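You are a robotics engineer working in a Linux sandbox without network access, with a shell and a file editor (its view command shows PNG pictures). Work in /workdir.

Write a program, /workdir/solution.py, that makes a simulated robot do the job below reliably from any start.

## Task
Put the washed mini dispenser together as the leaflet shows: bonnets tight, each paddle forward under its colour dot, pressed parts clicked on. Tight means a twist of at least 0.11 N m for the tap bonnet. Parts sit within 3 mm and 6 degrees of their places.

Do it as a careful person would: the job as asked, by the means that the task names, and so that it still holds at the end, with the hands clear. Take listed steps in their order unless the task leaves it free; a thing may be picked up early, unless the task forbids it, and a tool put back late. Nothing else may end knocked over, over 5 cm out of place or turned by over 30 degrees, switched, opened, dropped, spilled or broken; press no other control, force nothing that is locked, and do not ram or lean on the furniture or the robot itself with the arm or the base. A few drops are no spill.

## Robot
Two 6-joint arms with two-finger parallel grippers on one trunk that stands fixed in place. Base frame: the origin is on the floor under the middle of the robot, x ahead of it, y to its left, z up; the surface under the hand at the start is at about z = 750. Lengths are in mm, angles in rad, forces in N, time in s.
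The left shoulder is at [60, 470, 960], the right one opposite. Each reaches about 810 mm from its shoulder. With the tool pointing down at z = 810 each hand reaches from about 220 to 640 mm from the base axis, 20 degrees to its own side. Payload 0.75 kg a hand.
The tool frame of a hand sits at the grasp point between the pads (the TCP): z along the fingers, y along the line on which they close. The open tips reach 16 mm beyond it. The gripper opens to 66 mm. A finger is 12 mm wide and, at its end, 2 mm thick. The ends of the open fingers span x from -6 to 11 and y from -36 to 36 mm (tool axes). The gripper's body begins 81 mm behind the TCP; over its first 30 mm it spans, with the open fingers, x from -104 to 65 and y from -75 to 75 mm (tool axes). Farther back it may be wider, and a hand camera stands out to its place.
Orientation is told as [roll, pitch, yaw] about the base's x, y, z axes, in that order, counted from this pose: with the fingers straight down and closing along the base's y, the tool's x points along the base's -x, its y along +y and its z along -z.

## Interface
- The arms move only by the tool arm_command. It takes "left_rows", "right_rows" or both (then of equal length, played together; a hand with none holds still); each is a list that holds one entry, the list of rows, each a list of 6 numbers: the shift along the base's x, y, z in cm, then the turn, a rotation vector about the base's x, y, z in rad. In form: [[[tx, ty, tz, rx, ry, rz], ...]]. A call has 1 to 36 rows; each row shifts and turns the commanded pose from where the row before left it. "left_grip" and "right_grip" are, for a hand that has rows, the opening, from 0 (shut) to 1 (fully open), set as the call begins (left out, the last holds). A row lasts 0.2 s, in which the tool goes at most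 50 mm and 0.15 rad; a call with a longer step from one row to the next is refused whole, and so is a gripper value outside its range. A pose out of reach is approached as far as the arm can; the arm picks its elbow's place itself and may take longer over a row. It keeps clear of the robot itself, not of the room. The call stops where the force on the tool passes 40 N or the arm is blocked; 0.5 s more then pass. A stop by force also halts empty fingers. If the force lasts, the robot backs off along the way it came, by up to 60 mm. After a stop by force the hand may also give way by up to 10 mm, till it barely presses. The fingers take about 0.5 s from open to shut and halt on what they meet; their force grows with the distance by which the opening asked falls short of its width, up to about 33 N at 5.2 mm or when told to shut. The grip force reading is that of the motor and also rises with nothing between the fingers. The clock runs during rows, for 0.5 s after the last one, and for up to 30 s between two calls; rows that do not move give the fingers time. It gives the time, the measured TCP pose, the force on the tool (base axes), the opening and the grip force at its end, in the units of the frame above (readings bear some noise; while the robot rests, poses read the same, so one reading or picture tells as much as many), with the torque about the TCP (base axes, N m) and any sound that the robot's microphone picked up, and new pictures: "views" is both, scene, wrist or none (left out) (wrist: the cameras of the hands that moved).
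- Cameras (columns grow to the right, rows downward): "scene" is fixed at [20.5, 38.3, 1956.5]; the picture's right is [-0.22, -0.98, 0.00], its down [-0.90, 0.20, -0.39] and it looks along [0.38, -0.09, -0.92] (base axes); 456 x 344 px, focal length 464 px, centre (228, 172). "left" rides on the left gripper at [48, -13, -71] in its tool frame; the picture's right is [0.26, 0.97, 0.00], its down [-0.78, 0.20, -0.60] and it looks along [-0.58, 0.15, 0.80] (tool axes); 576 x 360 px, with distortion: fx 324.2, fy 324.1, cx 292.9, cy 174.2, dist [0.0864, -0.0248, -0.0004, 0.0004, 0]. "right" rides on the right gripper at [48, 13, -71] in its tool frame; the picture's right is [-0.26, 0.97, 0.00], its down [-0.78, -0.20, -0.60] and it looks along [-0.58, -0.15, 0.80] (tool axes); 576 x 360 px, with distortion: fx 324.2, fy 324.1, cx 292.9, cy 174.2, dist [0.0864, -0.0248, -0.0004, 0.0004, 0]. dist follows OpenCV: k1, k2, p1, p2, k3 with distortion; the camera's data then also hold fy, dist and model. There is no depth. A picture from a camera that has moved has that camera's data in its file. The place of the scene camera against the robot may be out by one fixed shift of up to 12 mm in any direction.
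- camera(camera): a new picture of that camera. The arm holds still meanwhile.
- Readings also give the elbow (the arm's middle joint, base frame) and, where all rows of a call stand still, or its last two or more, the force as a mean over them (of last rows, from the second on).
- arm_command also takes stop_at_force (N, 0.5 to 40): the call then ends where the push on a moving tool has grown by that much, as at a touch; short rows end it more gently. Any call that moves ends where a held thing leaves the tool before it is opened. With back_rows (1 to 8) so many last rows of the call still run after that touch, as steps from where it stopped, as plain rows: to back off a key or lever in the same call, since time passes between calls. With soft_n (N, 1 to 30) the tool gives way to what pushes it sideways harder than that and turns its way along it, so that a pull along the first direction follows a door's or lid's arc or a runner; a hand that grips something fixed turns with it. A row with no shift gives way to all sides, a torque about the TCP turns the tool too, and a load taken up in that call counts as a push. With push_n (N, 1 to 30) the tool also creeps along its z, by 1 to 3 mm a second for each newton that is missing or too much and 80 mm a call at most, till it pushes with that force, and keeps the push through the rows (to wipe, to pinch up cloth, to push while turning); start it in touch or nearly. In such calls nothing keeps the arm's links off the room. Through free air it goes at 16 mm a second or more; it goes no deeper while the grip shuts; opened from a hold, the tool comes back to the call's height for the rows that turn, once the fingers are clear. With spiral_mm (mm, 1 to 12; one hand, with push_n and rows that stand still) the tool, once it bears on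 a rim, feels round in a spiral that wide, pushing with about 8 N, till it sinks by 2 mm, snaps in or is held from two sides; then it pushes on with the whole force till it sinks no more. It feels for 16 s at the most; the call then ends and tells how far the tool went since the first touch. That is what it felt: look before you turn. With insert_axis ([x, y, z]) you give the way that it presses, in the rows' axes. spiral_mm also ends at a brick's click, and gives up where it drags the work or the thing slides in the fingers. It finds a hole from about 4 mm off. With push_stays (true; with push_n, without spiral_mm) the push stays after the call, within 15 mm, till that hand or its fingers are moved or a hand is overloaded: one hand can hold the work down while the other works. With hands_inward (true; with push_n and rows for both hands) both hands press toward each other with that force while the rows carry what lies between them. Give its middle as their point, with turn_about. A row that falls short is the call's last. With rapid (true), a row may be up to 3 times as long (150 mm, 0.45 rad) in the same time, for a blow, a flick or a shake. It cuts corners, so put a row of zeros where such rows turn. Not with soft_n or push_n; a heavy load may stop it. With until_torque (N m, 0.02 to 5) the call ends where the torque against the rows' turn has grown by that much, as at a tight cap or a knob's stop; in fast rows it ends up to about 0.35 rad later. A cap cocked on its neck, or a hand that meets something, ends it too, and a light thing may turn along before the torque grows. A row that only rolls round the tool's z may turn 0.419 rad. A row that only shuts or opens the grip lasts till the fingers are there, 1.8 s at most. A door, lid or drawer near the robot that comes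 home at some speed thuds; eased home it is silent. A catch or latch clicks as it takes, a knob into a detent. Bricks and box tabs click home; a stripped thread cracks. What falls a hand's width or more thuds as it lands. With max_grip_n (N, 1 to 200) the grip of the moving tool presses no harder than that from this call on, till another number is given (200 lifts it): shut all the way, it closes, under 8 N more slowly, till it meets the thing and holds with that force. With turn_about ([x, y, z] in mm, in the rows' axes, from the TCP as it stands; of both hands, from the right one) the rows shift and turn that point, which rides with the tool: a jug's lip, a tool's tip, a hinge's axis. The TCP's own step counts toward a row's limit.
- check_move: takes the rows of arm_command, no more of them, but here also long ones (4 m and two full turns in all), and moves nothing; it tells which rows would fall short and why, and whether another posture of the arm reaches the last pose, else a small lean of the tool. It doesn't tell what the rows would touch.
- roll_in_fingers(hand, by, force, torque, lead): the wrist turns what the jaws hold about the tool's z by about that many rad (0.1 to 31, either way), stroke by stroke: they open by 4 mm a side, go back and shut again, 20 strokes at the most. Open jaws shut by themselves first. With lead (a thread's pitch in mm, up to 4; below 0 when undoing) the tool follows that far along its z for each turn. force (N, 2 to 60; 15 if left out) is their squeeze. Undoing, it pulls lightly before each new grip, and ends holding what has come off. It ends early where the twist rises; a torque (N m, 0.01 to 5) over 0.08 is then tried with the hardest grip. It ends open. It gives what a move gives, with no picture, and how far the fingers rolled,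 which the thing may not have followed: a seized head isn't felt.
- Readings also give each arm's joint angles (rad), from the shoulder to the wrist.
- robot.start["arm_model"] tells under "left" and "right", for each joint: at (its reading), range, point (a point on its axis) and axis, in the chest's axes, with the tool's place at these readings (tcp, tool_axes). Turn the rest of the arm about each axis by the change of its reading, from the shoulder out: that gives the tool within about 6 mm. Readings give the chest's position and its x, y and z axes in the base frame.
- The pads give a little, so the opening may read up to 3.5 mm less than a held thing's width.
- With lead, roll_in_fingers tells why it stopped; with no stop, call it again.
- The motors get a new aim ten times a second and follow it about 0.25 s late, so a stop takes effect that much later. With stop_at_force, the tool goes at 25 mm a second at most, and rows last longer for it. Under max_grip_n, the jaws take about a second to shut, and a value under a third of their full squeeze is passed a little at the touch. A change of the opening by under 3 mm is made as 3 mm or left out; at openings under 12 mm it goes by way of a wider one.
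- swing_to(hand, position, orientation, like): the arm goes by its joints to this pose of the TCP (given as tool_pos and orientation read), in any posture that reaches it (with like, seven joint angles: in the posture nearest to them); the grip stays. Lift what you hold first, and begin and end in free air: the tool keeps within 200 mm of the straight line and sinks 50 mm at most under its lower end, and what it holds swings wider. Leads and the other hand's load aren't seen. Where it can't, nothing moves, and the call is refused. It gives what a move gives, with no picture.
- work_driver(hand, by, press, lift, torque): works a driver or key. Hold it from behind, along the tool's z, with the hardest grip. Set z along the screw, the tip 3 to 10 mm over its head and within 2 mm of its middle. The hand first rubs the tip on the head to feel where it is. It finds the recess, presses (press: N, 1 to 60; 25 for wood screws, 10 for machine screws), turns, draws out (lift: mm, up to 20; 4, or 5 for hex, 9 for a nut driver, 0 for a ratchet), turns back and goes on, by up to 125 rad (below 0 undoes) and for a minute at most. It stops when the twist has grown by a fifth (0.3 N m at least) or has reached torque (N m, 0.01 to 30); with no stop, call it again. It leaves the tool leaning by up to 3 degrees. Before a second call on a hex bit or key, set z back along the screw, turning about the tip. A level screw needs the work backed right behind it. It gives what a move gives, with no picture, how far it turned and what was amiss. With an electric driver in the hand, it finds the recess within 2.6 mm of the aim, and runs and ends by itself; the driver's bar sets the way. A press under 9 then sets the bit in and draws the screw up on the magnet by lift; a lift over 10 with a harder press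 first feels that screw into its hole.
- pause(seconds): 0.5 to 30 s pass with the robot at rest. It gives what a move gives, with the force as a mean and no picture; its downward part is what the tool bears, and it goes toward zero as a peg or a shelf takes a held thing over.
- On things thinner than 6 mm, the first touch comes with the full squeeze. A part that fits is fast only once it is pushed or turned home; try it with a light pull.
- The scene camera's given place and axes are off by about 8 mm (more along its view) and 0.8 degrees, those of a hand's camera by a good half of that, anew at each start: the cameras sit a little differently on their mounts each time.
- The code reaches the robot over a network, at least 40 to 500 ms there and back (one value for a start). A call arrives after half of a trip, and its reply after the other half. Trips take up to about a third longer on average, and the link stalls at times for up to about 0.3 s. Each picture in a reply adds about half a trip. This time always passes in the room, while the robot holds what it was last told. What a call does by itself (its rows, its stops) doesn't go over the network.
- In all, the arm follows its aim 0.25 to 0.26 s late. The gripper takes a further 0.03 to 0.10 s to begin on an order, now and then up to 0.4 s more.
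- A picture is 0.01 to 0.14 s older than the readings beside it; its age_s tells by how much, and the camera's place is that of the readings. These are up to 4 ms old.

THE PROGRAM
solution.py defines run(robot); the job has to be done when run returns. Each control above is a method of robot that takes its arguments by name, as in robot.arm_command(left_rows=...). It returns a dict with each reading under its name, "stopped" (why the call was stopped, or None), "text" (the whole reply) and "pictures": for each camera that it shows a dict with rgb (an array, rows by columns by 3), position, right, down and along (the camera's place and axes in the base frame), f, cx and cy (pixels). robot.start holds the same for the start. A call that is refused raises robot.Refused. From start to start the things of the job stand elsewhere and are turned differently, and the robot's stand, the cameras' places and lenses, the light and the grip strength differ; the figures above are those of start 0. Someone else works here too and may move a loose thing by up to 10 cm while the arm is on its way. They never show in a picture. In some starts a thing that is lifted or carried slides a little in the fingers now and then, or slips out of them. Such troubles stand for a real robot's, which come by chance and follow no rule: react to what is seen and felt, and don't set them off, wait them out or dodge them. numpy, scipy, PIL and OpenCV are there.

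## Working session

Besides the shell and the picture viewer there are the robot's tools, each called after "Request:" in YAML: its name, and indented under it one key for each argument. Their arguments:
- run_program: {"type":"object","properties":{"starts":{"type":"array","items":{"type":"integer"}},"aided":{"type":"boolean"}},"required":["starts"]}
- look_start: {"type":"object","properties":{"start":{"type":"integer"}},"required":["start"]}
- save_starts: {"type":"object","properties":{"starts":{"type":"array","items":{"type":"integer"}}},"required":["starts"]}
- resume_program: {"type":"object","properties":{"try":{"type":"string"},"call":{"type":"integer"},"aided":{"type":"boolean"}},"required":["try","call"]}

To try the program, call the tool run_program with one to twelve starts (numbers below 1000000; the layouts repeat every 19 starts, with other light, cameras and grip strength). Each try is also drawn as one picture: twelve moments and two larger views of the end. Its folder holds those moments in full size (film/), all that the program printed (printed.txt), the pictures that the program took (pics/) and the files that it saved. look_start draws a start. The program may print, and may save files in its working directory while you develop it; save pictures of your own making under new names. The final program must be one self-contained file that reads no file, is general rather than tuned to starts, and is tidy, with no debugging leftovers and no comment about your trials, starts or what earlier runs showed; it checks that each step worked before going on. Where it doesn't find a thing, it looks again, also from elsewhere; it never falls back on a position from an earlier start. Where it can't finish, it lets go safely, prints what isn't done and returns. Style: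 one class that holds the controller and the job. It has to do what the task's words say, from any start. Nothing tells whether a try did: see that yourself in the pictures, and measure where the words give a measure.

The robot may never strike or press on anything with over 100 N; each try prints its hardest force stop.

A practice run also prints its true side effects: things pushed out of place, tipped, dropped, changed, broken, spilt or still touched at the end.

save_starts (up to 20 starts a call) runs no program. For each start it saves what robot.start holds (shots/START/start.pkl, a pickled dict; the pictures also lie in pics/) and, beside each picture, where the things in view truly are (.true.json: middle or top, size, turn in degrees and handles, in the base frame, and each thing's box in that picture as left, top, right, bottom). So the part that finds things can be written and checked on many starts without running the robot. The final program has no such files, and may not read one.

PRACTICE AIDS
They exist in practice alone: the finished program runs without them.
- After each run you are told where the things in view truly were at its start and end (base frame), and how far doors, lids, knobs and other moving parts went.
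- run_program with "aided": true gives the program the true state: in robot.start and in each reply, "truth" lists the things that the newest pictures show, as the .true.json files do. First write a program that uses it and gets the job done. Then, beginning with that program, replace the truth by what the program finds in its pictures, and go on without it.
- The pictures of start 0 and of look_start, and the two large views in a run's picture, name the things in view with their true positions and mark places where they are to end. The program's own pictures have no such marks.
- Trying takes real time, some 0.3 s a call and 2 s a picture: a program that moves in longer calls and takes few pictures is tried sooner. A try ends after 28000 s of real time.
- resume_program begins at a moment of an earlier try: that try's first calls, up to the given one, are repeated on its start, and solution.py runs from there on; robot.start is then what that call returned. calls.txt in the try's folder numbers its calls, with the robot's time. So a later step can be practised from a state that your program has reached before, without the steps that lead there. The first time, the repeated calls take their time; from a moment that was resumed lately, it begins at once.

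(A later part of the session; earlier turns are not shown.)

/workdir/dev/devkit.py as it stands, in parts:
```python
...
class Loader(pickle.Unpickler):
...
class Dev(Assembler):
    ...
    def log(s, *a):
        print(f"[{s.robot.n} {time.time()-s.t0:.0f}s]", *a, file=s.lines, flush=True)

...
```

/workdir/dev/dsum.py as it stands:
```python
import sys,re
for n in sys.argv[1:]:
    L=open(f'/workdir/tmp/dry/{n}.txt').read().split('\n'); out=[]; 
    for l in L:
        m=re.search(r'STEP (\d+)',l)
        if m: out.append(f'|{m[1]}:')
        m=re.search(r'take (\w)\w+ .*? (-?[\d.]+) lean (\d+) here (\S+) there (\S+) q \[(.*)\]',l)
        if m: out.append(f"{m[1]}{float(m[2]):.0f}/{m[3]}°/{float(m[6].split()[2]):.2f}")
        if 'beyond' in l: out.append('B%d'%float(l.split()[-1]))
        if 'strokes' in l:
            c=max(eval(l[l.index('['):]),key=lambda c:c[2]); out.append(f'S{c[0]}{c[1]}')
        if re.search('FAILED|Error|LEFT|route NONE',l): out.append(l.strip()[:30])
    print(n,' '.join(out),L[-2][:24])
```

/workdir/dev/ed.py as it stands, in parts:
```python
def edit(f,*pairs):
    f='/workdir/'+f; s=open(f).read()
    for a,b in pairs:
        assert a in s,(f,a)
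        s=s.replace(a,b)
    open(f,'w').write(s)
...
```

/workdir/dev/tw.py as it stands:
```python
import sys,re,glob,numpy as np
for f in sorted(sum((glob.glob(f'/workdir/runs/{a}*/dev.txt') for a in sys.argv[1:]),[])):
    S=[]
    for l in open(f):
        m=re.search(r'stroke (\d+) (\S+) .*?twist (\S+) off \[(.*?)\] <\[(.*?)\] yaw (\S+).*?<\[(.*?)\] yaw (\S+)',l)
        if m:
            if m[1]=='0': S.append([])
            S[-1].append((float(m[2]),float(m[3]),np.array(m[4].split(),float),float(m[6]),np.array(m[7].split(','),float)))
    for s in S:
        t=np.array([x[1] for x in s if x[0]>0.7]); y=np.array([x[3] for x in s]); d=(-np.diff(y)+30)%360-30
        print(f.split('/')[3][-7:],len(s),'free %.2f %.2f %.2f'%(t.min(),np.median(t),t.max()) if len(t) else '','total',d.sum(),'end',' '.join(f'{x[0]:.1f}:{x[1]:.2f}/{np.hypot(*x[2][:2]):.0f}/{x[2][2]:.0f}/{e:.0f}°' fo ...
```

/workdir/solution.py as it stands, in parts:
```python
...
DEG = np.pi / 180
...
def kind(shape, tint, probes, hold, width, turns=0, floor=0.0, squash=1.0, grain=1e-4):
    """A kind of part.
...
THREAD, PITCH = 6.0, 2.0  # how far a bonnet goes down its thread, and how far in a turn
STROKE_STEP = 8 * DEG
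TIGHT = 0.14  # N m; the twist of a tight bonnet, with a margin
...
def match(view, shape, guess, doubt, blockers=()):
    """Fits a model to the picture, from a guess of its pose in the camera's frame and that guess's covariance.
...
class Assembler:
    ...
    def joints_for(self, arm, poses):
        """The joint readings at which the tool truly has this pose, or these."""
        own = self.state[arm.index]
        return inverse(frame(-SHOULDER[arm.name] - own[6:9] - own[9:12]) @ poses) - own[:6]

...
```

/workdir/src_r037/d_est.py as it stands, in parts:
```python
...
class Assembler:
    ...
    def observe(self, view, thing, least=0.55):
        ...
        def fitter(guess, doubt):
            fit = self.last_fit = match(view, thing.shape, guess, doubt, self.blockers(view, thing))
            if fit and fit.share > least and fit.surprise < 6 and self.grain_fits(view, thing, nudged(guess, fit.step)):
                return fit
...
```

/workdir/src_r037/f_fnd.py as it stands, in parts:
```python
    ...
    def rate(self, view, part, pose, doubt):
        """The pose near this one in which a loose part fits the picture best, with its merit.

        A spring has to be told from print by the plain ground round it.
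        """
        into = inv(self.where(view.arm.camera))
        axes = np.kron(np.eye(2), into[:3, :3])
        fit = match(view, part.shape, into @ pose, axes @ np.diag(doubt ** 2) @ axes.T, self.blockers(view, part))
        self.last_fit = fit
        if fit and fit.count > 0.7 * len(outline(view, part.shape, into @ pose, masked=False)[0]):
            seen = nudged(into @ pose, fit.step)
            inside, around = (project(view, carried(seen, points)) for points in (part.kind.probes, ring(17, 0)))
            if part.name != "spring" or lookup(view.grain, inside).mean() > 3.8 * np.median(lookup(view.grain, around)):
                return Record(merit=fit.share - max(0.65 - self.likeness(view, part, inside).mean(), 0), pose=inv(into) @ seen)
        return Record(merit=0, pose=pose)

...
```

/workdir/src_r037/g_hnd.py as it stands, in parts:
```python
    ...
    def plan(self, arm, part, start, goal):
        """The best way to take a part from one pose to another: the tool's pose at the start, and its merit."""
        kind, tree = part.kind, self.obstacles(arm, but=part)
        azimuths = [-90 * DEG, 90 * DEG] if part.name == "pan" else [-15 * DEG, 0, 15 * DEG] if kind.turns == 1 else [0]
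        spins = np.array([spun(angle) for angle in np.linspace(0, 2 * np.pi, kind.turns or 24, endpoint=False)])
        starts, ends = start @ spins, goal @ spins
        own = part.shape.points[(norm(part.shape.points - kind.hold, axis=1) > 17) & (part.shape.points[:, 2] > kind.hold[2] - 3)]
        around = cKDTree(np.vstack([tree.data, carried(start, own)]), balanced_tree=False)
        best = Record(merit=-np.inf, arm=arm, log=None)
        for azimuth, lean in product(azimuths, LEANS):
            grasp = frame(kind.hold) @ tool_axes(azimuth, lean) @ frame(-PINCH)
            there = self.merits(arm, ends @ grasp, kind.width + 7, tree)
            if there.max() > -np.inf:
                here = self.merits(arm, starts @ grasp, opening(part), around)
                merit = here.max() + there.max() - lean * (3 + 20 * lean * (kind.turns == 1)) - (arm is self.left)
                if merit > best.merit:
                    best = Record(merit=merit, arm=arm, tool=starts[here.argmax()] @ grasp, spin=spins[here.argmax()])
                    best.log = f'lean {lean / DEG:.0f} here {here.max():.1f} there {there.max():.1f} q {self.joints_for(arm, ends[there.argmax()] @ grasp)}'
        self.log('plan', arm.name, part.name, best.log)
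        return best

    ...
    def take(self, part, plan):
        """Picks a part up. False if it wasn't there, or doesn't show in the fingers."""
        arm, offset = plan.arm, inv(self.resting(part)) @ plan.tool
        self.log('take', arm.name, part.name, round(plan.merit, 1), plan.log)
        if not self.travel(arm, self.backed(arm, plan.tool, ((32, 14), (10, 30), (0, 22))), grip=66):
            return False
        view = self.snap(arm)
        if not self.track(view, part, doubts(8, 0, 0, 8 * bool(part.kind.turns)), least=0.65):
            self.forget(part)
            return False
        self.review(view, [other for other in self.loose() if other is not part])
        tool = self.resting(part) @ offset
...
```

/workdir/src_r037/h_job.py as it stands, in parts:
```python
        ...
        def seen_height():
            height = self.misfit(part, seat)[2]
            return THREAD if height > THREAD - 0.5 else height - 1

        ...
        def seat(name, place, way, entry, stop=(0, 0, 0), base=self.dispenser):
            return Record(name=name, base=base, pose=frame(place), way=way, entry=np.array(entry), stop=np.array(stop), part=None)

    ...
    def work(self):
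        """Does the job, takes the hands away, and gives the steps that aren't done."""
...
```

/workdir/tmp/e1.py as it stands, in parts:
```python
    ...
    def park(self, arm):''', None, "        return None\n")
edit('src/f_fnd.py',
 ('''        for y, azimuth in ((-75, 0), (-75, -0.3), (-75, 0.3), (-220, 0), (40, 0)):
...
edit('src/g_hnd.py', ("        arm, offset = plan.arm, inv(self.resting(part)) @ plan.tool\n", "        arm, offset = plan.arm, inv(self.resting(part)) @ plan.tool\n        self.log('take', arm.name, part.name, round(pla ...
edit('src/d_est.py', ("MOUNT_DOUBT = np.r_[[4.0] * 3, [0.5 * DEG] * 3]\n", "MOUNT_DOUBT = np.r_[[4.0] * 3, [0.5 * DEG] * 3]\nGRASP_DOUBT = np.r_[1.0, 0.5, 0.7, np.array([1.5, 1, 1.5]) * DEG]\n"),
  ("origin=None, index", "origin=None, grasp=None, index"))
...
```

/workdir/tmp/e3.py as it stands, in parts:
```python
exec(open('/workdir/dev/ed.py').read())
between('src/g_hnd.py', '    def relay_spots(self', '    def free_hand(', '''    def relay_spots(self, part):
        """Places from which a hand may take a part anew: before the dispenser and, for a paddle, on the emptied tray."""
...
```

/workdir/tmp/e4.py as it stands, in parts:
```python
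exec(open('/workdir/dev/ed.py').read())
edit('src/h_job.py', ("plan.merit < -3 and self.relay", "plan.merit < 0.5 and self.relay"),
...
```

```bash
cd /workdir; cat src/h_job.py; cat dev/mk.sh dev/x10.py dev/xc.py dev/devkit.py
```

```text
    # ------------------------------------------------------------ fitting parts

    def place(self, seat, offset=(0, 0, 0)):
        """The pose of a part in its seat, or that far off it."""
        return self.where(seat.base) @ seat.pose @ frame(offset)

    def misfit(self, part, seat):
        """The step from a seat to the part, in the seat's frame; turns in which the part looks the same don't count."""
        pose = inv(self.place(seat)) @ self.where(part)
        period = 2 * np.pi / (part.kind.turns or 1000)
        return np.r_[pose[:3, 3], pose[:2, 2], (heading(pose[:2, 0]) + period / 2) % period - period / 2]

    def bring(self, arm, part, seat):
        """Holds the part just over where it enters its seat. If it has shifted in the fingers, the way is planned anew."""
        def joints(height):
            tool = self.tool_for(arm, part, self.place(seat, seat.entry - 3 * UP) @ spin)
            return self.above(arm, tool, self.foot(arm, part), height)

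        def check():
            view = self.snap(arm)
            self.check_dispenser(view, seat.base)
            return self.inspect(view, part)

        for _ in range(4):
            spin = self.best_spin(arm, part, self.place(seat, seat.stop))
            if spin is None or not (self.travel(arm, joints(28)) and check()):
                return False
            self.state_of('seen', arm, part, seat)
            if np.abs(joints(28) - arm.joints).max() > 0.15:
                continue
            self.follow(arm, [joints(14)], pace=5.0)
            self.steer(arm, self.foot(arm, part), self.place(seat, seat.entry + 5 * UP)[:3, 3])
            if not check():
                return False
            self.state_of('seen', arm, part, seat)
            if norm(self.misfit(part, seat)[3:5]) < 3.5 * DEG:
                break
        if norm(self.misfit(part, seat)[3:5]) > 7 * DEG:
            return False
        twist = self.misfit(part, seat)[5] / self.where(arm)[2, 2]
        if abs(twist) > 0.5 * DEG:
            self.follow(arm, [arm.joints - twist * np.eye(6)[5]], pace=3.0)
        off = self.settle(arm, self.foot(arm, part), self.place(seat, seat.entry + 3 * UP)[:3, 3])
        self.state_of('settled', arm, part, seat)
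        return off < 2

    def lower(self, arm, part, seat, drop, force, aside=0):
        """Takes the held part that much farther down, pushing with that force if it meets something. Gives its height."""
        offset = np.r_[seat.stop[:2], max(self.misfit(part, seat)[2] - drop, seat.stop[2])]
        self.steer(arm, self.foot(arm, part), self.place(seat, offset + aside)[:3, 3], -force * UP)
        self.state_of(f'lower {drop} {force} {aside}', arm, part, seat)
        return self.misfit(part, seat)[2] - seat.stop[2]

    def insert(self, arm, part, seat):
        """Takes the held part from its seat's entry to where the hand lets go. On the rim it feels round for the way in."""
        rim = 2.2 if part.name in ("bonnet", "grille") else max(3.5, 0.5 * (seat.entry - seat.stop)[2])
        force, height, asides = 0, self.misfit(part, seat)[2] - seat.stop[2], list(ring(3, 0, sides=6))
        while height > 2 and force < 8 and self.holds(arm, part):
            before, height = height, self.lower(arm, part, seat, 8, force)
            while force and asides and height > max(before - 1, rim):
                height = self.lower(arm, part, seat, 8, 2, asides.pop())
            force += 2.5 * (before - height < 2)
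        return height < rim and self.holds(arm, part)

    def press(self, part, seat):
        """Presses a part down with the shut fingertips till it clicks, or is down and doesn't yield to the full force."""
        arm = self.right
        top, height = carried(self.place(seat), part.shape.high * UP), max(self.misfit(part, seat)[2], 0)
        tool = self.best_tool(arm, top, HEEL, 0, part)
        if tool is None or not self.travel(arm, self.above(arm, tool, HEEL, height + 14), grip=0):
            return
        self.settle(arm, HEEL, top + (height + 4) * UP, within=1.5, tries=2)
        for force in PUSHES:
            if not self.fast:
                self.steer(arm, HEEL, top, -force * UP)
                self.state_of(f'press {force} {carried(self.where(arm), HEEL) - top}', arm)
        self.relax(arm)
        self.loosen(part, doubts(0.5, 5, 1, 0))
        self.follow(arm, [self.lifted(arm, arm.joints, HEEL, 30)], pace=10.0)
        if self.confirm(arm, part) and self.misfit(part, seat)[2] < 0.8:
            self.fast = True

    def push_in(self, part, seat):
        """Pushes the pan home with the shut fingertips."""
        arm, ahead, way = self.right, self.place(seat)[:3, 0], -self.misfit(part, seat)[0]
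        tool = self.best_tool(arm, self.place(seat, (part.shape.low[0], 0, 13))[:3, 3], TOE, 0, part, -(way + 12) * ahead)
        if tool is None or not self.travel(arm, self.joints_for(arm, frame(-(way + 12) * ahead) @ tool), grip=0):
            return
        for force in (2, 6):
            self.glide(arm, tool, force=force * ahead, pace=4.0)
            self.state_of(f'push in {force} {step_to(tool, self.where(arm)) * DG} {self.true("pan")} {self.true("mini disp")}', arm)
        short = -step_to(tool, self.where(arm))[:3] @ ahead
        self.fast = short < 5.5
        self.put(part, seat.pose @ frame((0 if self.fast else -short, 0, 0)), doubts(1, 0.5, 0.5, 1), seat.base)
        self.glide(arm, frame(-25 * ahead + 20 * UP) @ self.where(arm), pace=10.0)
        self.confirm(arm, part)

    def best_stroke(self, part, seat):
        """The arm, and the tool's poses in a bonnet's frame, for a long stroke with a well bent elbow and little lean."""
        choices, angles = [], np.arange(8, -9, -1) * STROKE_STEP
        for arm in (self.right, self.left):
            tree = self.obstacles(arm, but=part)
            for lean in LEANS:
                tools = np.array([frame(part.kind.hold) @ tool_axes(angle, lean) @ frame(-HUB) for angle in angles])
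                able = self.merits(arm, self.place(seat) @ tools, part.kind.width + 10, tree) > -np.inf
                elbow = self.joints_for(arm, self.place(seat, seat.stop) @ tools)[:, 2]
                able &= elbow > BENT + 0.4 * lean
                runs = np.cumsum(~able)
                able &= runs == np.bincount(runs, able).argmax()
                merit = min(able.sum(), 10) + able.sum() / 10 - 5 * lean - 10 * (1 - elbow[able].min(initial=1)) - (arm is self.left)
                choices.append((merit, arm, tools[able]))
        self.log('strokes', [(c[1].name[0], len(c[2]), round(float(c[0]), 1)) for c in choices])
        return max(choices, key=lambda choice: choice[0])[1:]

    def screw(self, part, seat):
        """Turns a bonnet down stroke by stroke, till it has gone its whole thread and has twice resisted the twist.

        The free strokes tell the wrist's own friction. The last strokes are short, as fingers that slip drag the dispenser.
        """
        def seen_height():
            height = self.misfit(part, seat)[2]
            return THREAD if height > THREAD - 0.5 else height - 1

        def tools():
            steps = np.clip((2 * np.pi * height / PITCH - 0.1) // STROKE_STEP, 3, len(stroke))
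            return self.place(seat, max(height, 0) * UP) @ stroke[:int(steps) + 1]

        arm, stroke = self.best_stroke(part, seat)
        width, height, resisted, free = part.kind.width + 10, seen_height(), 0, [0.03]
        if len(stroke) < 4 or not self.travel(arm, self.above(arm, tools()[0], HUB, 25), grip=width):
            return
        for count in range(50):
            if count % 4 == 0 or resisted or height < -1.4:
                view = self.snap(arm)
                self.check_dispenser(view, but=part)
                if not self.track(view, part, doubts(1, 4, 1, 0)):
                    break
                self.log('bonnet', self.misfit(part, seat) * DG)
                if seen_height() > max(height, 0) + 1:
                    height, resisted = seen_height(), 0
                self.fast = height < (-0.4 if resisted > 1 else -1.4)
                if self.fast:
                    break
                self.settle(arm, HUB, carried(tools()[0], HUB), within=1.5 if count else 1.0, tries=2)
            path = self.joints_for(arm, tools())
            turned = self.follow(arm, path, force=-3 * UP, grip=0, wait=4, rest=1, max_grip_n=SQUEEZE["bonnet"])
            twist = -self.where(arm)[:3, 2] @ self.reply[arm.name + "_torque"] - np.median(free)
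            self.state_of(f'stroke {count} {height:.1f} twist {twist + np.median(free):.2f} off {carried(inv(self.place(seat)) @ self.where(arm), HUB)} {self.true("bonnet", self.place(seat)[:3, 3])} {self.true("mini disp")}', arm)
            if not (turned and self.holds(arm, part)):
                break
            cocked = twist > 2 * TIGHT and height > THREAD / 2
            resisted += twist > TIGHT and height < 0.5
            if twist <= TIGHT and not resisted:
                free.append(twist + np.median(free))
            height -= (not cocked) * PITCH * (len(path) - 1) * STROKE_STEP / (2 * np.pi)
            self.loosen(self.dispenser, doubts(0.5, 0, 0, 0.2))
            self.put(part, seat.pose @ frame(max(height, 0) * UP), doubts(0.2, 1, 0.5, 0.1), seat.base)
            self.follow(arm, path[-2::-1], grip=0 if cocked else width, wait=2, rest=1)
        self.withdraw(arm, width)
        if not self.fast:
            self.look_over()
            self.confirm(self.right, part)

    def fetch(self, part, seat):
        """Gets a part into a hand. False if that failed, or if the part first had to be set down in better reach."""
        goal = self.place(seat, seat.stop)
        plan = self.best_plan(part, self.resting(part), goal)
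        if part.parent is None and plan.merit < 0.5 and self.relay(part, goal, plan.merit):
            return False
        if plan.merit > -np.inf and self.take(part, plan):
            return True
        self.free_hand(plan.arm)
        return False

    def set_in(self, part, seat):
        """Takes the held part into its seat, presses it if the fingers can follow it home, and lets go."""
        arm = part.parent
        for _ in range(2):
            if not self.bring(arm, part, seat):
                break
            if self.insert(arm, part, seat) or not self.holds(arm, part):
                self.fast = False
                for force in PUSHES if seat.way == "press" and not seat.stop[2] else ():
                    if self.holds(arm, part) and not self.fast:
                        self.lower(arm, part, seat, 3, force)
                self.release(arm, part, self.place(seat, seat.stop * (seat.way != "lay"))[2, 3], seat.base)
                return
            self.relax(arm)
        self.relax(arm)
        self.free_hand(arm)
        self.look_over()

    def entered(self, part, seat):
        """Whether a part stands in its seat's mouth, and only has to be made fast."""
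        if part.parent is not seat.base or seat.way == "lay":
            return False
        misfit = self.misfit(part, seat)
        engaged = self.fast or (seat.way == "screw" and misfit[2] < THREAD / 2)
        near = (np.abs(misfit[:5]) < [40 if seat.way == "slide" else 5, 5, 12, 0.15, 0.15]).all()
        return (engaged or near) and abs(misfit[5]) < ASKEW

    def seated(self, part, seat):
        """Whether a part shows in its seat. A click, a rising twist or a stop vouches for the last millimetres."""
        if part.parent is not seat.base:
            return False
        misfit, due = self.misfit(part, seat), seat.way in ("press", "screw")
        self.log('misfit', part.name, misfit * DG, self.fast, self.true(part.name, self.where(part)[:3, 3]), self.true('mini disp'))
        slack = 2 if self.fast or part.name == "spring" else 1
        return ((self.fast or not due) and norm(misfit[:3]) < 2.8 * slack
                and norm(misfit[3:5]) < 5 * slack * DEG and abs(misfit[5]) < ASKEW)

    def fit(self, seat):
        """Fits a part in its seat, trying anew after what goes wrong. False if that didn't work."""
        spares = [seat.part] if seat.part else [part for part in self.parts if part.name == seat.name and part not in self.fitted()]
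        self.fast = seat.part is not None and seat.way == "press"
        for _ in range(12):
            part = min(spares, key=lambda part: (part.anchor is None, part.parent is None))
            if self.seated(part, seat):
                seat.part = part
                return True
            if part.anchor is None and not self.locate(part):
                break
            if self.entered(part, seat):
                {"press": self.press, "slide": self.push_in, "screw": self.screw}[seat.way](part, seat)
            elif part.parent in (self.left, self.right) or self.fetch(part, seat):
                self.set_in(part, seat)
        seat.part = None
        return False

    # ------------------------------------------------------------ the job

    def seats(self):
        """The leaflet's steps. entry is where a part first meets its seat, and stop where the hand lets go of it."""
        def seat(name, place, way, entry, stop=(0, 0, 0), base=self.dispenser):
            return Record(name=name, base=base, pose=frame(place), way=way, entry=np.array(entry), stop=np.array(stop), part=None)

        def at_taps(name, height, way, entry, stop=0):
            return [seat(name.format(colour), (*tap[:2], height), way, entry * UP, stop * UP) for colour, tap in TAPS.items()]

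        collar, pan = self.parts[1], self.parts[4]
        return [seat("baffle", PEG - 14.5 * UP, "press", 15 * UP, 8 * UP), seat("collar", TANK - 39 * UP, "lay", 14 * UP),
                seat("spike", 8 * UP, "press", 14 * UP, base=collar), seat("filter", BOSS - 8.8 * UP, "press", 10 * UP),
                seat("pan", (-89.2, 0, 8), "slide", (-26, 0, 10), (-26, 0, 0)), seat("grille", 18 * UP, "lay", 6 * UP, base=pan),
                *at_taps("plunger", 150, "lay", 17), *at_taps("spring", 164.3, "lay", 38, 8),
                *at_taps("bonnet", 158.8, "screw", 21, THREAD), *at_taps("{} paddle", 186.2, "press", 16)]

    def get_bearings(self):
        """Finds the dispenser and its parts, and learns the errors of arms and cameras on the way."""
        for arm in (self.left, self.right):
            self.calibrate_camera(arm)
        if not self.find_dispenser(self.right):
            return False
        for arm, parts in ((self.right, self.parts[4:]), (self.left, self.parts[:4])):
            self.calibrate(arm, VIEWS[arm.name])
            if arm is self.right:
                self.put(self.surroundings, frame(self.where(self.dispenser)[:3, 3]), doubts(0.1, 0.1, 0.01, 0.01))
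            self.survey(arm, carried(self.where(self.surroundings), SPOTS[arm.name][:9]), parts)
        return True

    def draw_near(self):
        """Slides the dispenser toward the right arm where its tank is too far off."""
        pose = self.where(self.dispenser)
        beyond = norm((carried(pose, TANK) - SHOULDER["right"] - self.state[self.right.index[6:9]])[:2]) - TANK_REACH
        self.log('beyond', beyond)
        if beyond > 15:
            self.shift(self.right, pose[:3, :3] @ [-0.96, -0.4, 0] * beyond)

    def slide_back(self):
        """Slides the dispenser back to near where it stood."""
        for _ in range(2):
            way = step_to(self.where(self.dispenser), self.where(self.surroundings))[:3] * [1, 1, 0]
            self.log('displaced', way)
            if norm(way) > 32:
                self.shift(self.right, way - 22 * unit(way))

    def recheck(self):
        """Looks whether the parts that a later touch can shift are still in their places, and puts them right."""
        self.look_over()
        return all(self.fit(seat) for seat in self.steps if seat.part and seat.name in PLAY)

    def do_step(self, seat):
        """One step of the leaflet. The dispenser goes back before the pan goes in."""
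        if seat.name == "pan":
            self.slide_back()
        return self.fit(seat) and (seat.name not in ("grille", "blue paddle") or self.recheck())

    def work(self):
        """Does the job, takes the hands away, and gives the steps that aren't done."""
        if self.get_bearings():
            self.checkpoint('surveyed')
            self.draw_near()
            all(self.do_step(seat) for seat in self.steps)
        for arm in (self.right, self.left):
            self.free_hand(arm)
            self.park(arm)
        return [seat for seat in self.steps if not seat.part]
#!/bin/bash
cd /workdir; cat src/[a-y]_*.py dev/devkit.py dev/xc.py dev/$1.py > solution.py; python3 -c "import solution"

def experiment(j):
    left = j.work(); j.log('LEFT' if left else 'FINISHED', [s.name for s in left]); print('left', [s.name for s in left])
def steps_from(j, first, last=14):
    if all(j.do_step(seat) for seat in j.steps[first:last]): j.log('FINISHED')
    j.park(j.right); j.snap(j.right)


import pickle, time, traceback, os
np.set_printoptions(linewidth=200, suppress=True, precision=2)
DG = np.array([1, 1, 1, 57.3, 57.3, 57.3])


class Loader(pickle.Unpickler):
    def persistent_load(s, i): return Record


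class Counted:
    def __init__(s, robot):
        s.robot, s.start, s.Refused, s.n, s.calls, s.truth, s.owner = robot, robot.start, robot.Refused, 0, [], {}, None
        s.note(robot.start)

    def note(s, r):
        for t in r.get('truth') or []:
            L = s.truth.setdefault(t['name'], [])
            L[:] = [u for u in L if np.linalg.norm(np.subtract(u['centre'], t['centre'])) > 12 and t['name'] in ('tap spring', 'tap plunger', 'tap bonnet', 'parts tray')][-3:] + [t]

    def __getattr__(s, name):
        f = getattr(s.robot, name)
        def g(**kw):
            t = time.time(); r = f(**kw); s.n += 1; s.note(r)
            s.calls.append(dict(n=s.n, name=name, kw=kw, real=time.time() - t, reply={k: v for k, v in r.items() if k != 'pictures'}))
            for l in r['text'].split('\n'):
                if s.owner and not l.startswith(('t:', 'left_', 'right_', 'chest', 'right joints', 'left joints', 'taken', 'stops so far')): s.owner.log('   >>', l[:300])
            return r
        return g


class Dev(Assembler):
    def __init__(s, robot):
        s.pics = []; s.tag = ''; s.t0 = time.time(); s.lines = open('dev.txt', 'w')
        super().__init__(Counted(robot))

    def log(s, *a):
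        print(f"[{s.robot.n} {time.time()-s.t0:.0f}s]", *a, file=s.lines, flush=True)

    def take_view(s, arm, **k):
        v = super().take_view(arm, **k); picture = s.reply['pictures'][arm.name]; v.no = len(s.pics)
        s.pics.append(dict(tag=s.tag, h=arm.name, pic=picture, n=s.robot.n, width=arm.width, joints=arm.joints, cam=s.where(arm.camera), tool=s.where(arm), fits=[],
                           things={i: s.where(t) for i, t in enumerate(s.things) if t.anchor is not None}, truth=s.robot.calls[-1]['reply'].get('truth') if s.robot.calls else None))
        return v

    def observe(s, view, thing, *a, **k):
        ok = super().observe(view, thing, *a, **k); f = s.last_fit; name = getattr(thing, 'name', 'fingers')
        s.log('pic', view.no, view.arm.name, name, 'OK' if ok else 'NO', f and f"share {f.share:.2f} n {f.count} surprise {f.surprise:.1f} step {f.step*DG}")
        s.pics[view.no]['fits'].append((name, bool(ok), inv(s.where(view.arm.camera)) @ s.where(thing)))
        s.pics[view.no]['cam'] = s.where(view.arm.camera); s.pics[view.no]['tool'] = s.where(view.arm)
        return ok

    def state_of(s, tag, arm, part=None, goal=None):
        r = s.reply
        s.log(tag, 'F', np.array(r[arm.name + '_contact_force']), 'w', arm.width, 'q3 %.2f' % arm.joints[2], 'lag', ((arm.aim - command(arm.joints)) * 1e3).round(),
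              *(['part', (s.misfit(part, goal) if isinstance(goal, Record) else step_to(goal, s.where(part))) * DG] if part else []), 'Tz', r[arm.name + '_torque'][2], s.true(part.name, s.where(part)[:3, 3]) if part else '', '')

    def true(s, name, near=None):
        L = [t for t in s.reply.get('truth') or [] if name in t['name']]
        if near is not None: L = sorted(L, key=lambda t: norm(t['centre'] - near))[:1]
        return ' '.join(f"<{t['centre']} yaw {t.get('yaw')} tilt {t.get('tilt')} z {t.get('foot_top_z')}>" for t in L)

    def checkpoint(s, name):
        d = {k: v for k, v in vars(s).items() if k not in ('robot', 'pics', 'lines', 't0', 'last_fit')}
        pickle.dump(d, open(f'cp_{s.robot.n}.pkl', 'wb')); s.log('CHECKPOINT', name, s.robot.n)

    def do_step(s, seat):
        k = [q is seat for q in s.steps].index(True); s.tag = seat.name; s.log('STEP', k, s.tag)
        ok = super().do_step(seat)
        if ok: s.checkpoint(f'done {k} {s.tag}')
        else: s.log('FAILED', k); print('FAILED', k, s.tag)
        return ok

    def dump(s):
        pickle.dump(dict(pics=s.pics, calls=s.robot.calls, start=s.robot.start), open('log.pkl', 'wb'))


def run(robot):
    if globals().get('RESUME'):
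        j = Dev.__new__(Dev); j.pics = []; j.fast = False; j.t0 = time.time(); j.lines = open('dev.txt', 'w'); j.robot = Counted(robot)
        vars(j).update(Loader(open('/workdir/runs/' + RESUME + '.pkl', 'rb')).load()); j.robot.n = int(RESUME.split('_')[-1])
        for p in j.parts: p.kind = KINDS[p.name]; p.shape = p.kind.pinched if p.parent in (j.left, j.right) else p.kind.shape
        j.dispenser.shape = dispenser_model()
    else:
        j = Dev(robot)
    j.robot.owner = j
    try:
        experiment(j)
    except Exception:
        traceback.print_exc(); j.log(traceback.format_exc())
    j.dump(); print('calls', j.robot.n, 'pics', len(j.pics), 'real', round(time.time() - j.t0))
```

```bash
cd /workdir; cat dev/ed.py; cat dev/dall.sh; cat dev/slide.py; python3 dev/slide.py 2>&1 | tail -15; awk 'length>128 {print FILENAME": "FNR": "length}' src/*.py | wc -l;  awk 'length>120 {print FILENAME": "FNR": "length}' src/*.py | wc -l; python3 dev/tw.py 037 | cut -c1-220
```

```text
def edit(f,*pairs):
    f='/workdir/'+f; s=open(f).read()
    for a,b in pairs:
        assert a in s,(f,a)
        s=s.replace(a,b)
    open(f,'w').write(s)
def between(f,a,b,new):
    f='/workdir/'+f; s=open(f).read(); i=s.index(a); k=s.index(b,i) if b else len(s)
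    open(f,'w').write(s[:i]+new+s[k:])
#!/bin/bash
# dry runs of these layouts, two at a time
cd /workdir; echo "$@" | tr ' ' '\n' | xargs -P2 -I{} sh -c 'timeout 500 python3 dev/d1.py {} > tmp/dry/{}.txt 2>&1'
python3 dev/dsum.py "$@"
# in-hand slides: the hold point of a held part in the tool frame, picture by picture
exec(open('/workdir/dev/load.py').read())
for run in sys.argv[1:]:
    log=pickle.load(open(f'/workdir/runs/{run}/log.pkl','rb')); out=[]; prev=None
    for i,p in enumerate(log['pics']):
        fits=[(n,ok,T) for n,ok,T in p['fits'] if n in KINDS and ok and abs(p['width']-KINDS[n].width)<4.5]
        for n,ok,T in fits[-1:]:
            rel=inv(p['tool'])@p['cam']@T; h=carried(rel,KINDS[n].hold)-PINCH
            if norm(h)<25:
                down=-p['tool'][2,:3]@h
                if prev and prev[0]==n and p['n']-prev[1]<12: out[-1].append(round(float(down),1))
                else: out.append([n[:4],p['n'],round(float(down),1)])
                prev=(n,p['n'])
    print(run[-3:],' '.join(f"{o[0]}{o[1]}{o[2:]}".replace(' ','') for o in out if max(np.abs(o[2:]))>1.9 or np.ptp(o[2:])>1.2))
27
68
tart153 18 free -0.01 0.06 0.09 total 1001.0 end 0.7:0.03/1/17/79° 0.2:0.17/1/24/31° 0.0:0.48/1/22/12° -0.1:0.42/2/18/0° -0.2:0.47/1/17/0° -0.4:0.46/1/17/0° drag [-1.  0.]
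tart153 18 free 0.01 0.05 0.07 total 1015.0 end 0.7:0.05/1/19/79° 0.2:0.13/2/20/33° 0.0:0.51/1/19/20° -0.1:0.44/1/18/0° -0.2:0.50/0/17/0° -0.4:0.49/1/18/0° drag [ 0. -2.]
tart154 18 free 0.03 0.05 0.12 total 1015.0 end 0.7:0.06/3/17/80° 0.2:0.14/2/17/31° 0.0:0.46/3/17/23° -0.1:0.50/2/17/0° -0.2:0.42/1/17/0° -0.4:0.46/1/17/0° drag [-6.  3.]
tart154 18 free 0.00 0.04 0.11 total 1028.0 end 0.7:0.04/1/18/79° 0.2:0.00/1/18/32° 0.0:0.16/3/22/24° -0.1:0.36/2/20/15° -0.2:0.35/3/18/0° -0.4:0.37/1/16/-1° drag [-1. -2.]
tart156 18 free 0.00 0.04 0.08 total 1015.0 end 0.7:0.06/1/15/79° 0.2:0.04/2/20/32° 0.0:0.20/1/21/22° -0.1:0.27/1/17/7° -0.2:0.20/1/19/0° -0.4:0.26/2/17/0° drag [-3. -3.]
tart156 18 free 0.00 0.05 0.10 total 999.0 end 0.7:-0.00/2/19/80° 0.2:0.18/1/21/30° 0.0:0.55/3/20/8° -0.1:0.55/3/17/0° -0.2:0.48/4/17/0° -0.4:0.51/4/15/0° drag [ 1. -3.]
tart157 18 free 0.00 0.04 0.12 total 1001.0 end 0.7:0.08/1/18/79° 0.2:0.20/1/22/31° 0.0:0.23/1/16/10° -0.1:0.25/1/15/0° -0.2:0.26/1/16/1° -0.4:0.21/1/16/0° drag [-1.  1.]
tart157 18 free 0.01 0.08 0.13 total 1000.0 end 0.7:0.08/1/18/79° 0.2:0.26/1/22/31° 0.0:0.55/4/18/8° -0.1:0.58/5/17/0° -0.2:0.59/4/17/0° -0.4:0.37/0/18/0° drag [ 0. -1.]
tart158 21 free -0.20 -0.07 0.10 total 1031.0 end 0.7:0.03/3/14/65° 0.3:-0.06/2/14/49° 0.0:0.26/4/15/6° -0.1:0.22/4/9/0° -0.2:0.24/3/13/0° -0.4:0.08/3/15/1° drag [-4.  1.]
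tart158 16 free -0.07 0.01 0.07 total 984.0 end 0.7:0.13/3/21/97° 0.1:0.42/4/21/22° 0.0:0.41/3/19/0° -0.1:0.39/3/20/0° -0.3:0.43/2/17/0° -0.4:0.37/2/18/0° drag [-1.  0.]
tart161 18 free 0.02 0.05 0.10 total 1014.0 end 0.7:0.05/1/19/81° 0.2:0.06/1/22/31° 0.0:0.23/0/22/23° -0.1:0.45/0/18/4° -0.2:0.54/3/18/0° -0.4:0.45/1/18/0° drag [-1. -2.]
tart161 18 free 0.00 0.07 0.10 total 1055.0 end 0.7:-0.03/1/16/80° 0.2:0.03/1/19/32° 0.0:0.06/1/19/24° -0.1:0.15/1/19/24° -0.2:0.32/1/18/17° -0.4:0.29/1/19/0° drag [-1.  0.]
tart162 18 free 0.00 0.04 0.07 total 998.0 end 0.7:0.05/1/17/83° 0.2:0.18/1/21/31° 0.0:0.37/3/19/9° -0.1:0.41/1/17/0° -0.2:0.34/1/16/0° -0.4:0.37/1/16/0° drag [-2. -5.]
tart162 18 free 0.01 0.04 0.09 total 1000.0 end 0.7:0.05/1/18/81° 0.2:0.17/1/22/31° 0.0:0.16/1/22/12° -0.1:0.39/7/21/0° -0.2:0.16/3/16/0° -0.4:0.23/3/16/0° drag [0. 0.]
tart164 16 free -0.06 -0.01 0.43 total 1012.0 end  drag [  0. -18.]
tart164 8  total -2.0 end -0.5:0.04/1/14/-1° -0.7:0.08/2/16/0° -0.8:0.14/2/15/0° -0.9:0.07/1/15/0° -1.1:0.19/2/16/0° -1.2:0.10/2/17/0° -1.3:0.14/2/16/-1° drag [-2. -1.]
tart164 18 free 0.02 0.04 0.06 total 1001.0 end 0.7:0.00/1/18/80° 0.2:0.16/0/22/31° 0.0:0.23/0/22/12° -0.1:0.35/6/17/1° -0.2:0.20/2/17/0° -0.4:0.20/1/18/0° drag [0. 1.]
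tart165 18 free 0.02 0.08 0.09 total 999.0 end 0.7:0.04/1/18/80° 0.2:0.19/1/20/30° 0.0:0.22/1/21/13° -0.1:0.30/2/15/0° -0.2:0.33/1/16/0° -0.4:0.34/0/16/0° drag [-3. -2.]
tart165 18 free 0.00 0.05 0.07 total 1015.0 end 0.7:0.03/2/18/81° 0.2:0.13/1/22/32° 0.0:0.25/2/20/23° -0.1:0.43/1/19/0° -0.2:0.43/2/19/0° -0.4:0.43/1/18/0° drag [0. 1.]
tart167 18 free -0.04 0.01 0.10 total 1002.0 end 0.7:0.02/1/17/80° 0.2:0.21/1/21/31° 0.0:0.34/1/18/12° -0.1:0.34/0/18/0° -0.2:0.36/2/19/0° -0.4:0.33/2/18/0° drag [0. 0.]
tart167 18 free -0.01 0.02 0.05 total 1003.0 end 0.7:0.01/1/18/81° 0.2:0.18/3/19/32° 0.0:0.33/1/18/9° -0.1:0.56/6/17/0° -0.2:0.31/1/17/0° -0.4:0.44/6/16/1° drag [-1.  0.]
tart168 18 free -0.12 -0.01 0.05 total 999.0 end 0.7:-0.04/1/17/80° 0.2:0.09/1/17/32° 0.0:0.43/1/18/7° -0.1:0.44/1/16/-1° -0.2:0.46/2/15/0° -0.4:0.48/2/16/0° drag [0. 0.]
tart168 18 free -0.00 0.06 0.12 total 1015.0 end 0.7:0.01/2/19/79° 0.2:0.05/0/20/31° 0.0:0.21/1/19/22° -0.1:0.25/1/18/8° -0.2:0.29/1/17/0° -0.4:0.40/6/16/0° drag [-1. -1.]
tart169 18 free -0.01 0.04 0.11 total 1000.0 end 0.7:0.03/1/19/78° 0.2:0.21/1/19/31° 0.0:0.47/1/17/10° -0.1:0.36/2/18/-1° -0.2:0.46/4/18/0° -0.4:0.46/4/17/0° drag [-1. -2.]
tart169 18 free -0.00 0.04 0.09 total 1014.0 end 0.7:0.03/1/17/81° 0.2:0.04/2/18/31° 0.0:0.21/2/17/23° -0.1:0.40/1/14/2° -0.2:0.50/4/14/0° -0.4:0.38/1/13/0° drag [ 0. -1.]
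```

```bash
cd /workdir; cat dev/d1.py | head -150; ls runs | tail -15; ls runs/037_start164
```

```text
exec(open('/workdir/dev/dry.py').read()); exec(open('/workdir/dev/xc.py').read()); exec(open('/workdir/dev/x10.py').read())
for n in sys.argv[1:]:
    j=Dry(int(n)); j.verbose=True; t=time.time(); print('=== start',n)
    experiment(j); print('total',j.calls,j.rows,time.time()-t)
036_start148
036_start149
036_start151
037_start153
037_start154
037_start156
037_start157
037_start158
037_start161
037_start162
037_start164
037_start165
037_start167
037_start168
037_start169
calls.txt
cp_104.pkl
cp_193.pkl
cp_235.pkl
cp_276.pkl
cp_318.pkl
cp_356.pkl
cp_379.pkl
cp_402.pkl
cp_427.pkl
cp_45.pkl
cp_454.pkl
cp_550.pkl
cp_626.pkl
cp_665.pkl
cp_693.pkl
dev.txt
film
film.png
log.pkl
pics
printed.txt
solution.py
```

```bash
cd /workdir; python3 - <<'E'
exec(open('/workdir/dev/ed.py').read())
edit('src/d_est.py',("fit = self.last_fit = match(","fit = match("))
edit('src/f_fnd.py',("        self.last_fit = fit\n",""))
edit('src/g_hnd.py',("best = Record(merit=-np.inf, arm=arm, log=None)","best = Record(merit=-np.inf, arm=arm)"),
 ("""                    best.log = f'lean {lean / DEG:.0f} here {here.max():.1f} there {there.max():.1f} q {self.joints_for(arm, ends[there.argmax()] @ grasp)}'\n""",""),
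 ("self.log('plan', arm.name, part.name, best.log)","self.log('plan', arm.name, part.name, round(best.merit, 1))"),
 ("round(plan.merit, 1), plan.log)","round(plan.merit, 1), 'lean', round(np.arccos(-plan.tool[2, 2]) / DEG))"))
edit('src/h_job.py',
 ("            steps = np.clip((2 * np.pi * height / PITCH - 0.1) // STROKE_STEP, 3, len(stroke))\n",
  "            steps = 3 if twist > TIGHT else np.clip((2 * np.pi * height / PITCH - 0.1) // STROKE_STEP, 3, len(stroke))\n"),
 ("width, height, resisted, free = part.kind.width + 10, seen_height(), 0, [0.03]","width, height, twist, resisted, free = part.kind.width + 10, seen_height(), 0.0, 0, [0.03]"),
 ("            resisted += twist > TIGHT and height < 0.5\n","            if twist > 2 * TIGHT and not cocked:\n                height = min(height, 0.4)\n            resisted += twist > TIGHT and height < 0.5\n"))
edit('dev/devkit.py',("class Loader(","_match = match\ndef match(*a, **k):\n    Assembler.last_fit = _match(*a, **k); return Assembler.last_fit\n\n\nclass Loader("))
E
grep -n "last_fit" dev/*.py | grep -v devkit | cut -c1-160
cat > dev/run_part.py <<'E'


def run(robot):
    undone = Assembler(robot).work()
    print("Not done: " + ", ".join(seat.name for seat in undone) if undone else "The dispenser is put together.")
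E
cat > dev/fin.py <<'E'
import glob, re, sys
text = ''.join(open(f).read() for f in sorted(glob.glob('/workdir/src/[a-y]_*.py'))) + open('/workdir/dev/run_part.py').read()
text = ''.join(l for l in text.splitlines(True) if not re.match(r'\s*self\.(log|state_of|checkpoint)\(', l))
open(sys.argv[1] if sys.argv[1:] else '/workdir/solution.py', 'w').write(text)
compile(text, 'solution.py', 'exec')
print(len(text.splitlines()), 'lines; longest', max(map(len, text.splitlines())))
E
python3 dev/fin.py tmp/final.py; awk 'length>124 {print FNR": "length": "$0}' tmp/final.py; python3 -m pyflakes tmp/final.py 2>&1 | head
```

```text
dev/c2.py:16:            f=j.calibrate_camera(v) or j.last_fit
dev/c3.py:11:        f=j.calibrate_camera(v) or j.last_fit
dev/c4.py:15:                sh.append((j.observe(v,fingers) or j.last_fit).share)
dev/g6.py:21:        j,v=restore(st,p,[name]); v.arm.white=white; part=[q for q in j.parts if q.name==name][0]; t=time.time(); j.last_fit=None
dev/g6.py:23:        print(run,i,ok,f'{time.time()-t:.1f}s',*( [f'{j.last_fit.share:.2f}',j.last_fit.count,j.where(part)[:3,3],round(heading(j.where(part)[:2,0]
dev/g7.py:9:    j,v=restore(st,p,[name]); j.put(j.surroundings,p['things'][1],doubts(.1,.1,.1,.1)); v.arm.white=white; part=[q for q in j.parts if q.name==name]
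dev/g7.py:11:    print(run,i,ok,f'{time.time()-t:.1f}s',*( [f'{j.last_fit.share:.2f}',j.last_fit.count,j.where(part)[:3,3],round(heading(j.where(part)[:2,0])/DE
dev/t10.py:13:    ok=j.observe(v,j.dispenser); f=j.last_fit
dev/t11.py:14:        t=time.time(); j.last_fit=None; ok=j.search(v,p); f=j.last_fit
1677 lines; longest 140
244: 127:     blade = loft(np.array([np.tile(low.mean(0), (10, 1)), low, top, np.tile(top.mean(0), (10, 1))]), marks=(2,), contour=False)
252: 127:     hold is the point that the fingertips pinch, and width how thick the part is there. turns tells how many times it looks the
257: 128:     return Record(shape=shape, pinched=pinched, tint=np.array(tint), probes=np.array(probes, float), hold=np.array(hold, float),
272: 130:                      (56.2, 44.3), (55.3, 31), (30.9, 4.2), (9.8, 4.2), (9.8, 21.2), (0, 21.2)], sides=48, marks=(7, 9, 10, 12))),
293: 130:         model(lathe([(0, 1), (8.1, 1), (8.9, 2), (8.9, 13.5), (8.1, 14.3), (3, 14.3), (3, 51.3), (2.3, 52), (0, 52)], marks=(5,)),
300: 130:         model(lathe([(0, 0.4), (16.5, 0.4), (16.5, 24.7), (15.3, 26), (3.8, 26), (3.8, 10), (0, 10)], marks=(2, 4)), spacing=2.0),
302: 130:     "red paddle": kind(paddle_model(), (0.8, 0.09), [(0, 0, 15), (-20, 0, 13), (-40, 7, 7), (-40, -7, 7)], (0, 0, 13.5), 17.8, 1),
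303: 133:     "blue paddle": kind(paddle_model(), (-0.36, 0.52), [(0, 0, 15), (-20, 0, 13), (-40, 7, 7), (-40, -7, 7)], (0, 0, 13.5), 17.8, 1),
317: 129: LEEWAY = {"spring": 0.25, "pan": np.array([0.8, 0.6, 0.5, 0.7, 0.25, 0.5])}  # the outlines of these can't tell every way to move
318: 131: PLAY = {"pan": 5 * np.eye(6)[0], "red paddle": 0.3 * np.eye(6)[5], "blue paddle": 0.3 * np.eye(6)[5]}  # how a touch may shift them
489: 135:     return Record(step=tries[best], cover=covers[best], count=len(rows), share=share[best], surprise=surprise[best], merit=merit[best])
557: 134:         arm = Record(number=name, name=name, parent=None, anchor=None, index=self.add_unknowns(np.r_[ARM_DOUBT, 3, 3, 3, WOBBLE[3:]]),
652: 132:         return not thing.kind or lookup(view.grain, project(view, carried(pose, thing.kind.probes))).mean() > 0.6 * thing.kind.grain
1037: 133:         places = places[~hidden(carried(into, places), carried(into @ self.where(self.surroundings), self.surroundings.shape.faces))]
1070: 127:                 return Record(merit=fit.share - max(0.65 - self.likeness(view, part, inside).mean(), 0), pose=inv(into) @ seen)
1128: 135:         spots = [(arm, carried(self.where(self.surroundings), spot)) for arm in (first, self.other(first)) for spot in SPOTS[arm.name]]
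1185: 130:         own = part.shape.points[(norm(part.shape.points - kind.hold, axis=1) > 17) & (part.shape.points[:, 2] > kind.hold[2] - 3)]
1259: 138:         self.put(part, pose if base is None else inv(self.where(base)) @ pose, doubts(1.2, 0.8, 1, 1.5 if part.kind.turns else 0.1), base)
1267: 132:             view = self.look(arm, carried(self.where(part), part.kind.hold), 200, slope * DEG) if slope else self.snap(arm, grip=66)
1293: 130:         if spin is None or not self.travel(arm, self.above(arm, self.tool_for(arm, part, pose @ spin), self.foot(arm, part), 20)):
1305: 140:         merit = np.minimum(*(self.merits(arm, poses, width, tree) for poses in (tools, frame(before) @ tools))) + 2 * np.abs(tools[:, 2, 2])
1491: 133:                 merit = min(able.sum(), 10) + able.sum() / 10 - 5 * lean - 10 * (1 - elbow[able].min(initial=1)) - (arm is self.left)
1593: 132:         spares = [seat.part] if seat.part else [part for part in self.parts if part.name == seat.name and part not in self.fitted()]
1614: 130:             return Record(name=name, base=base, pose=frame(place), way=way, entry=np.array(entry), stop=np.array(stop), part=None)
1617: 126:             return [seat(name.format(colour), (*tap[:2], height), way, entry * UP, stop * UP) for colour, tap in TAPS.items()]
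1622: 129:                 seat("pan", (-89.2, 0, 8), "slide", (-26, 0, 10), (-26, 0, 0)), seat("grille", 18 * UP, "lay", 6 * UP, base=pan),
python3.13: No module named pyflakes
```

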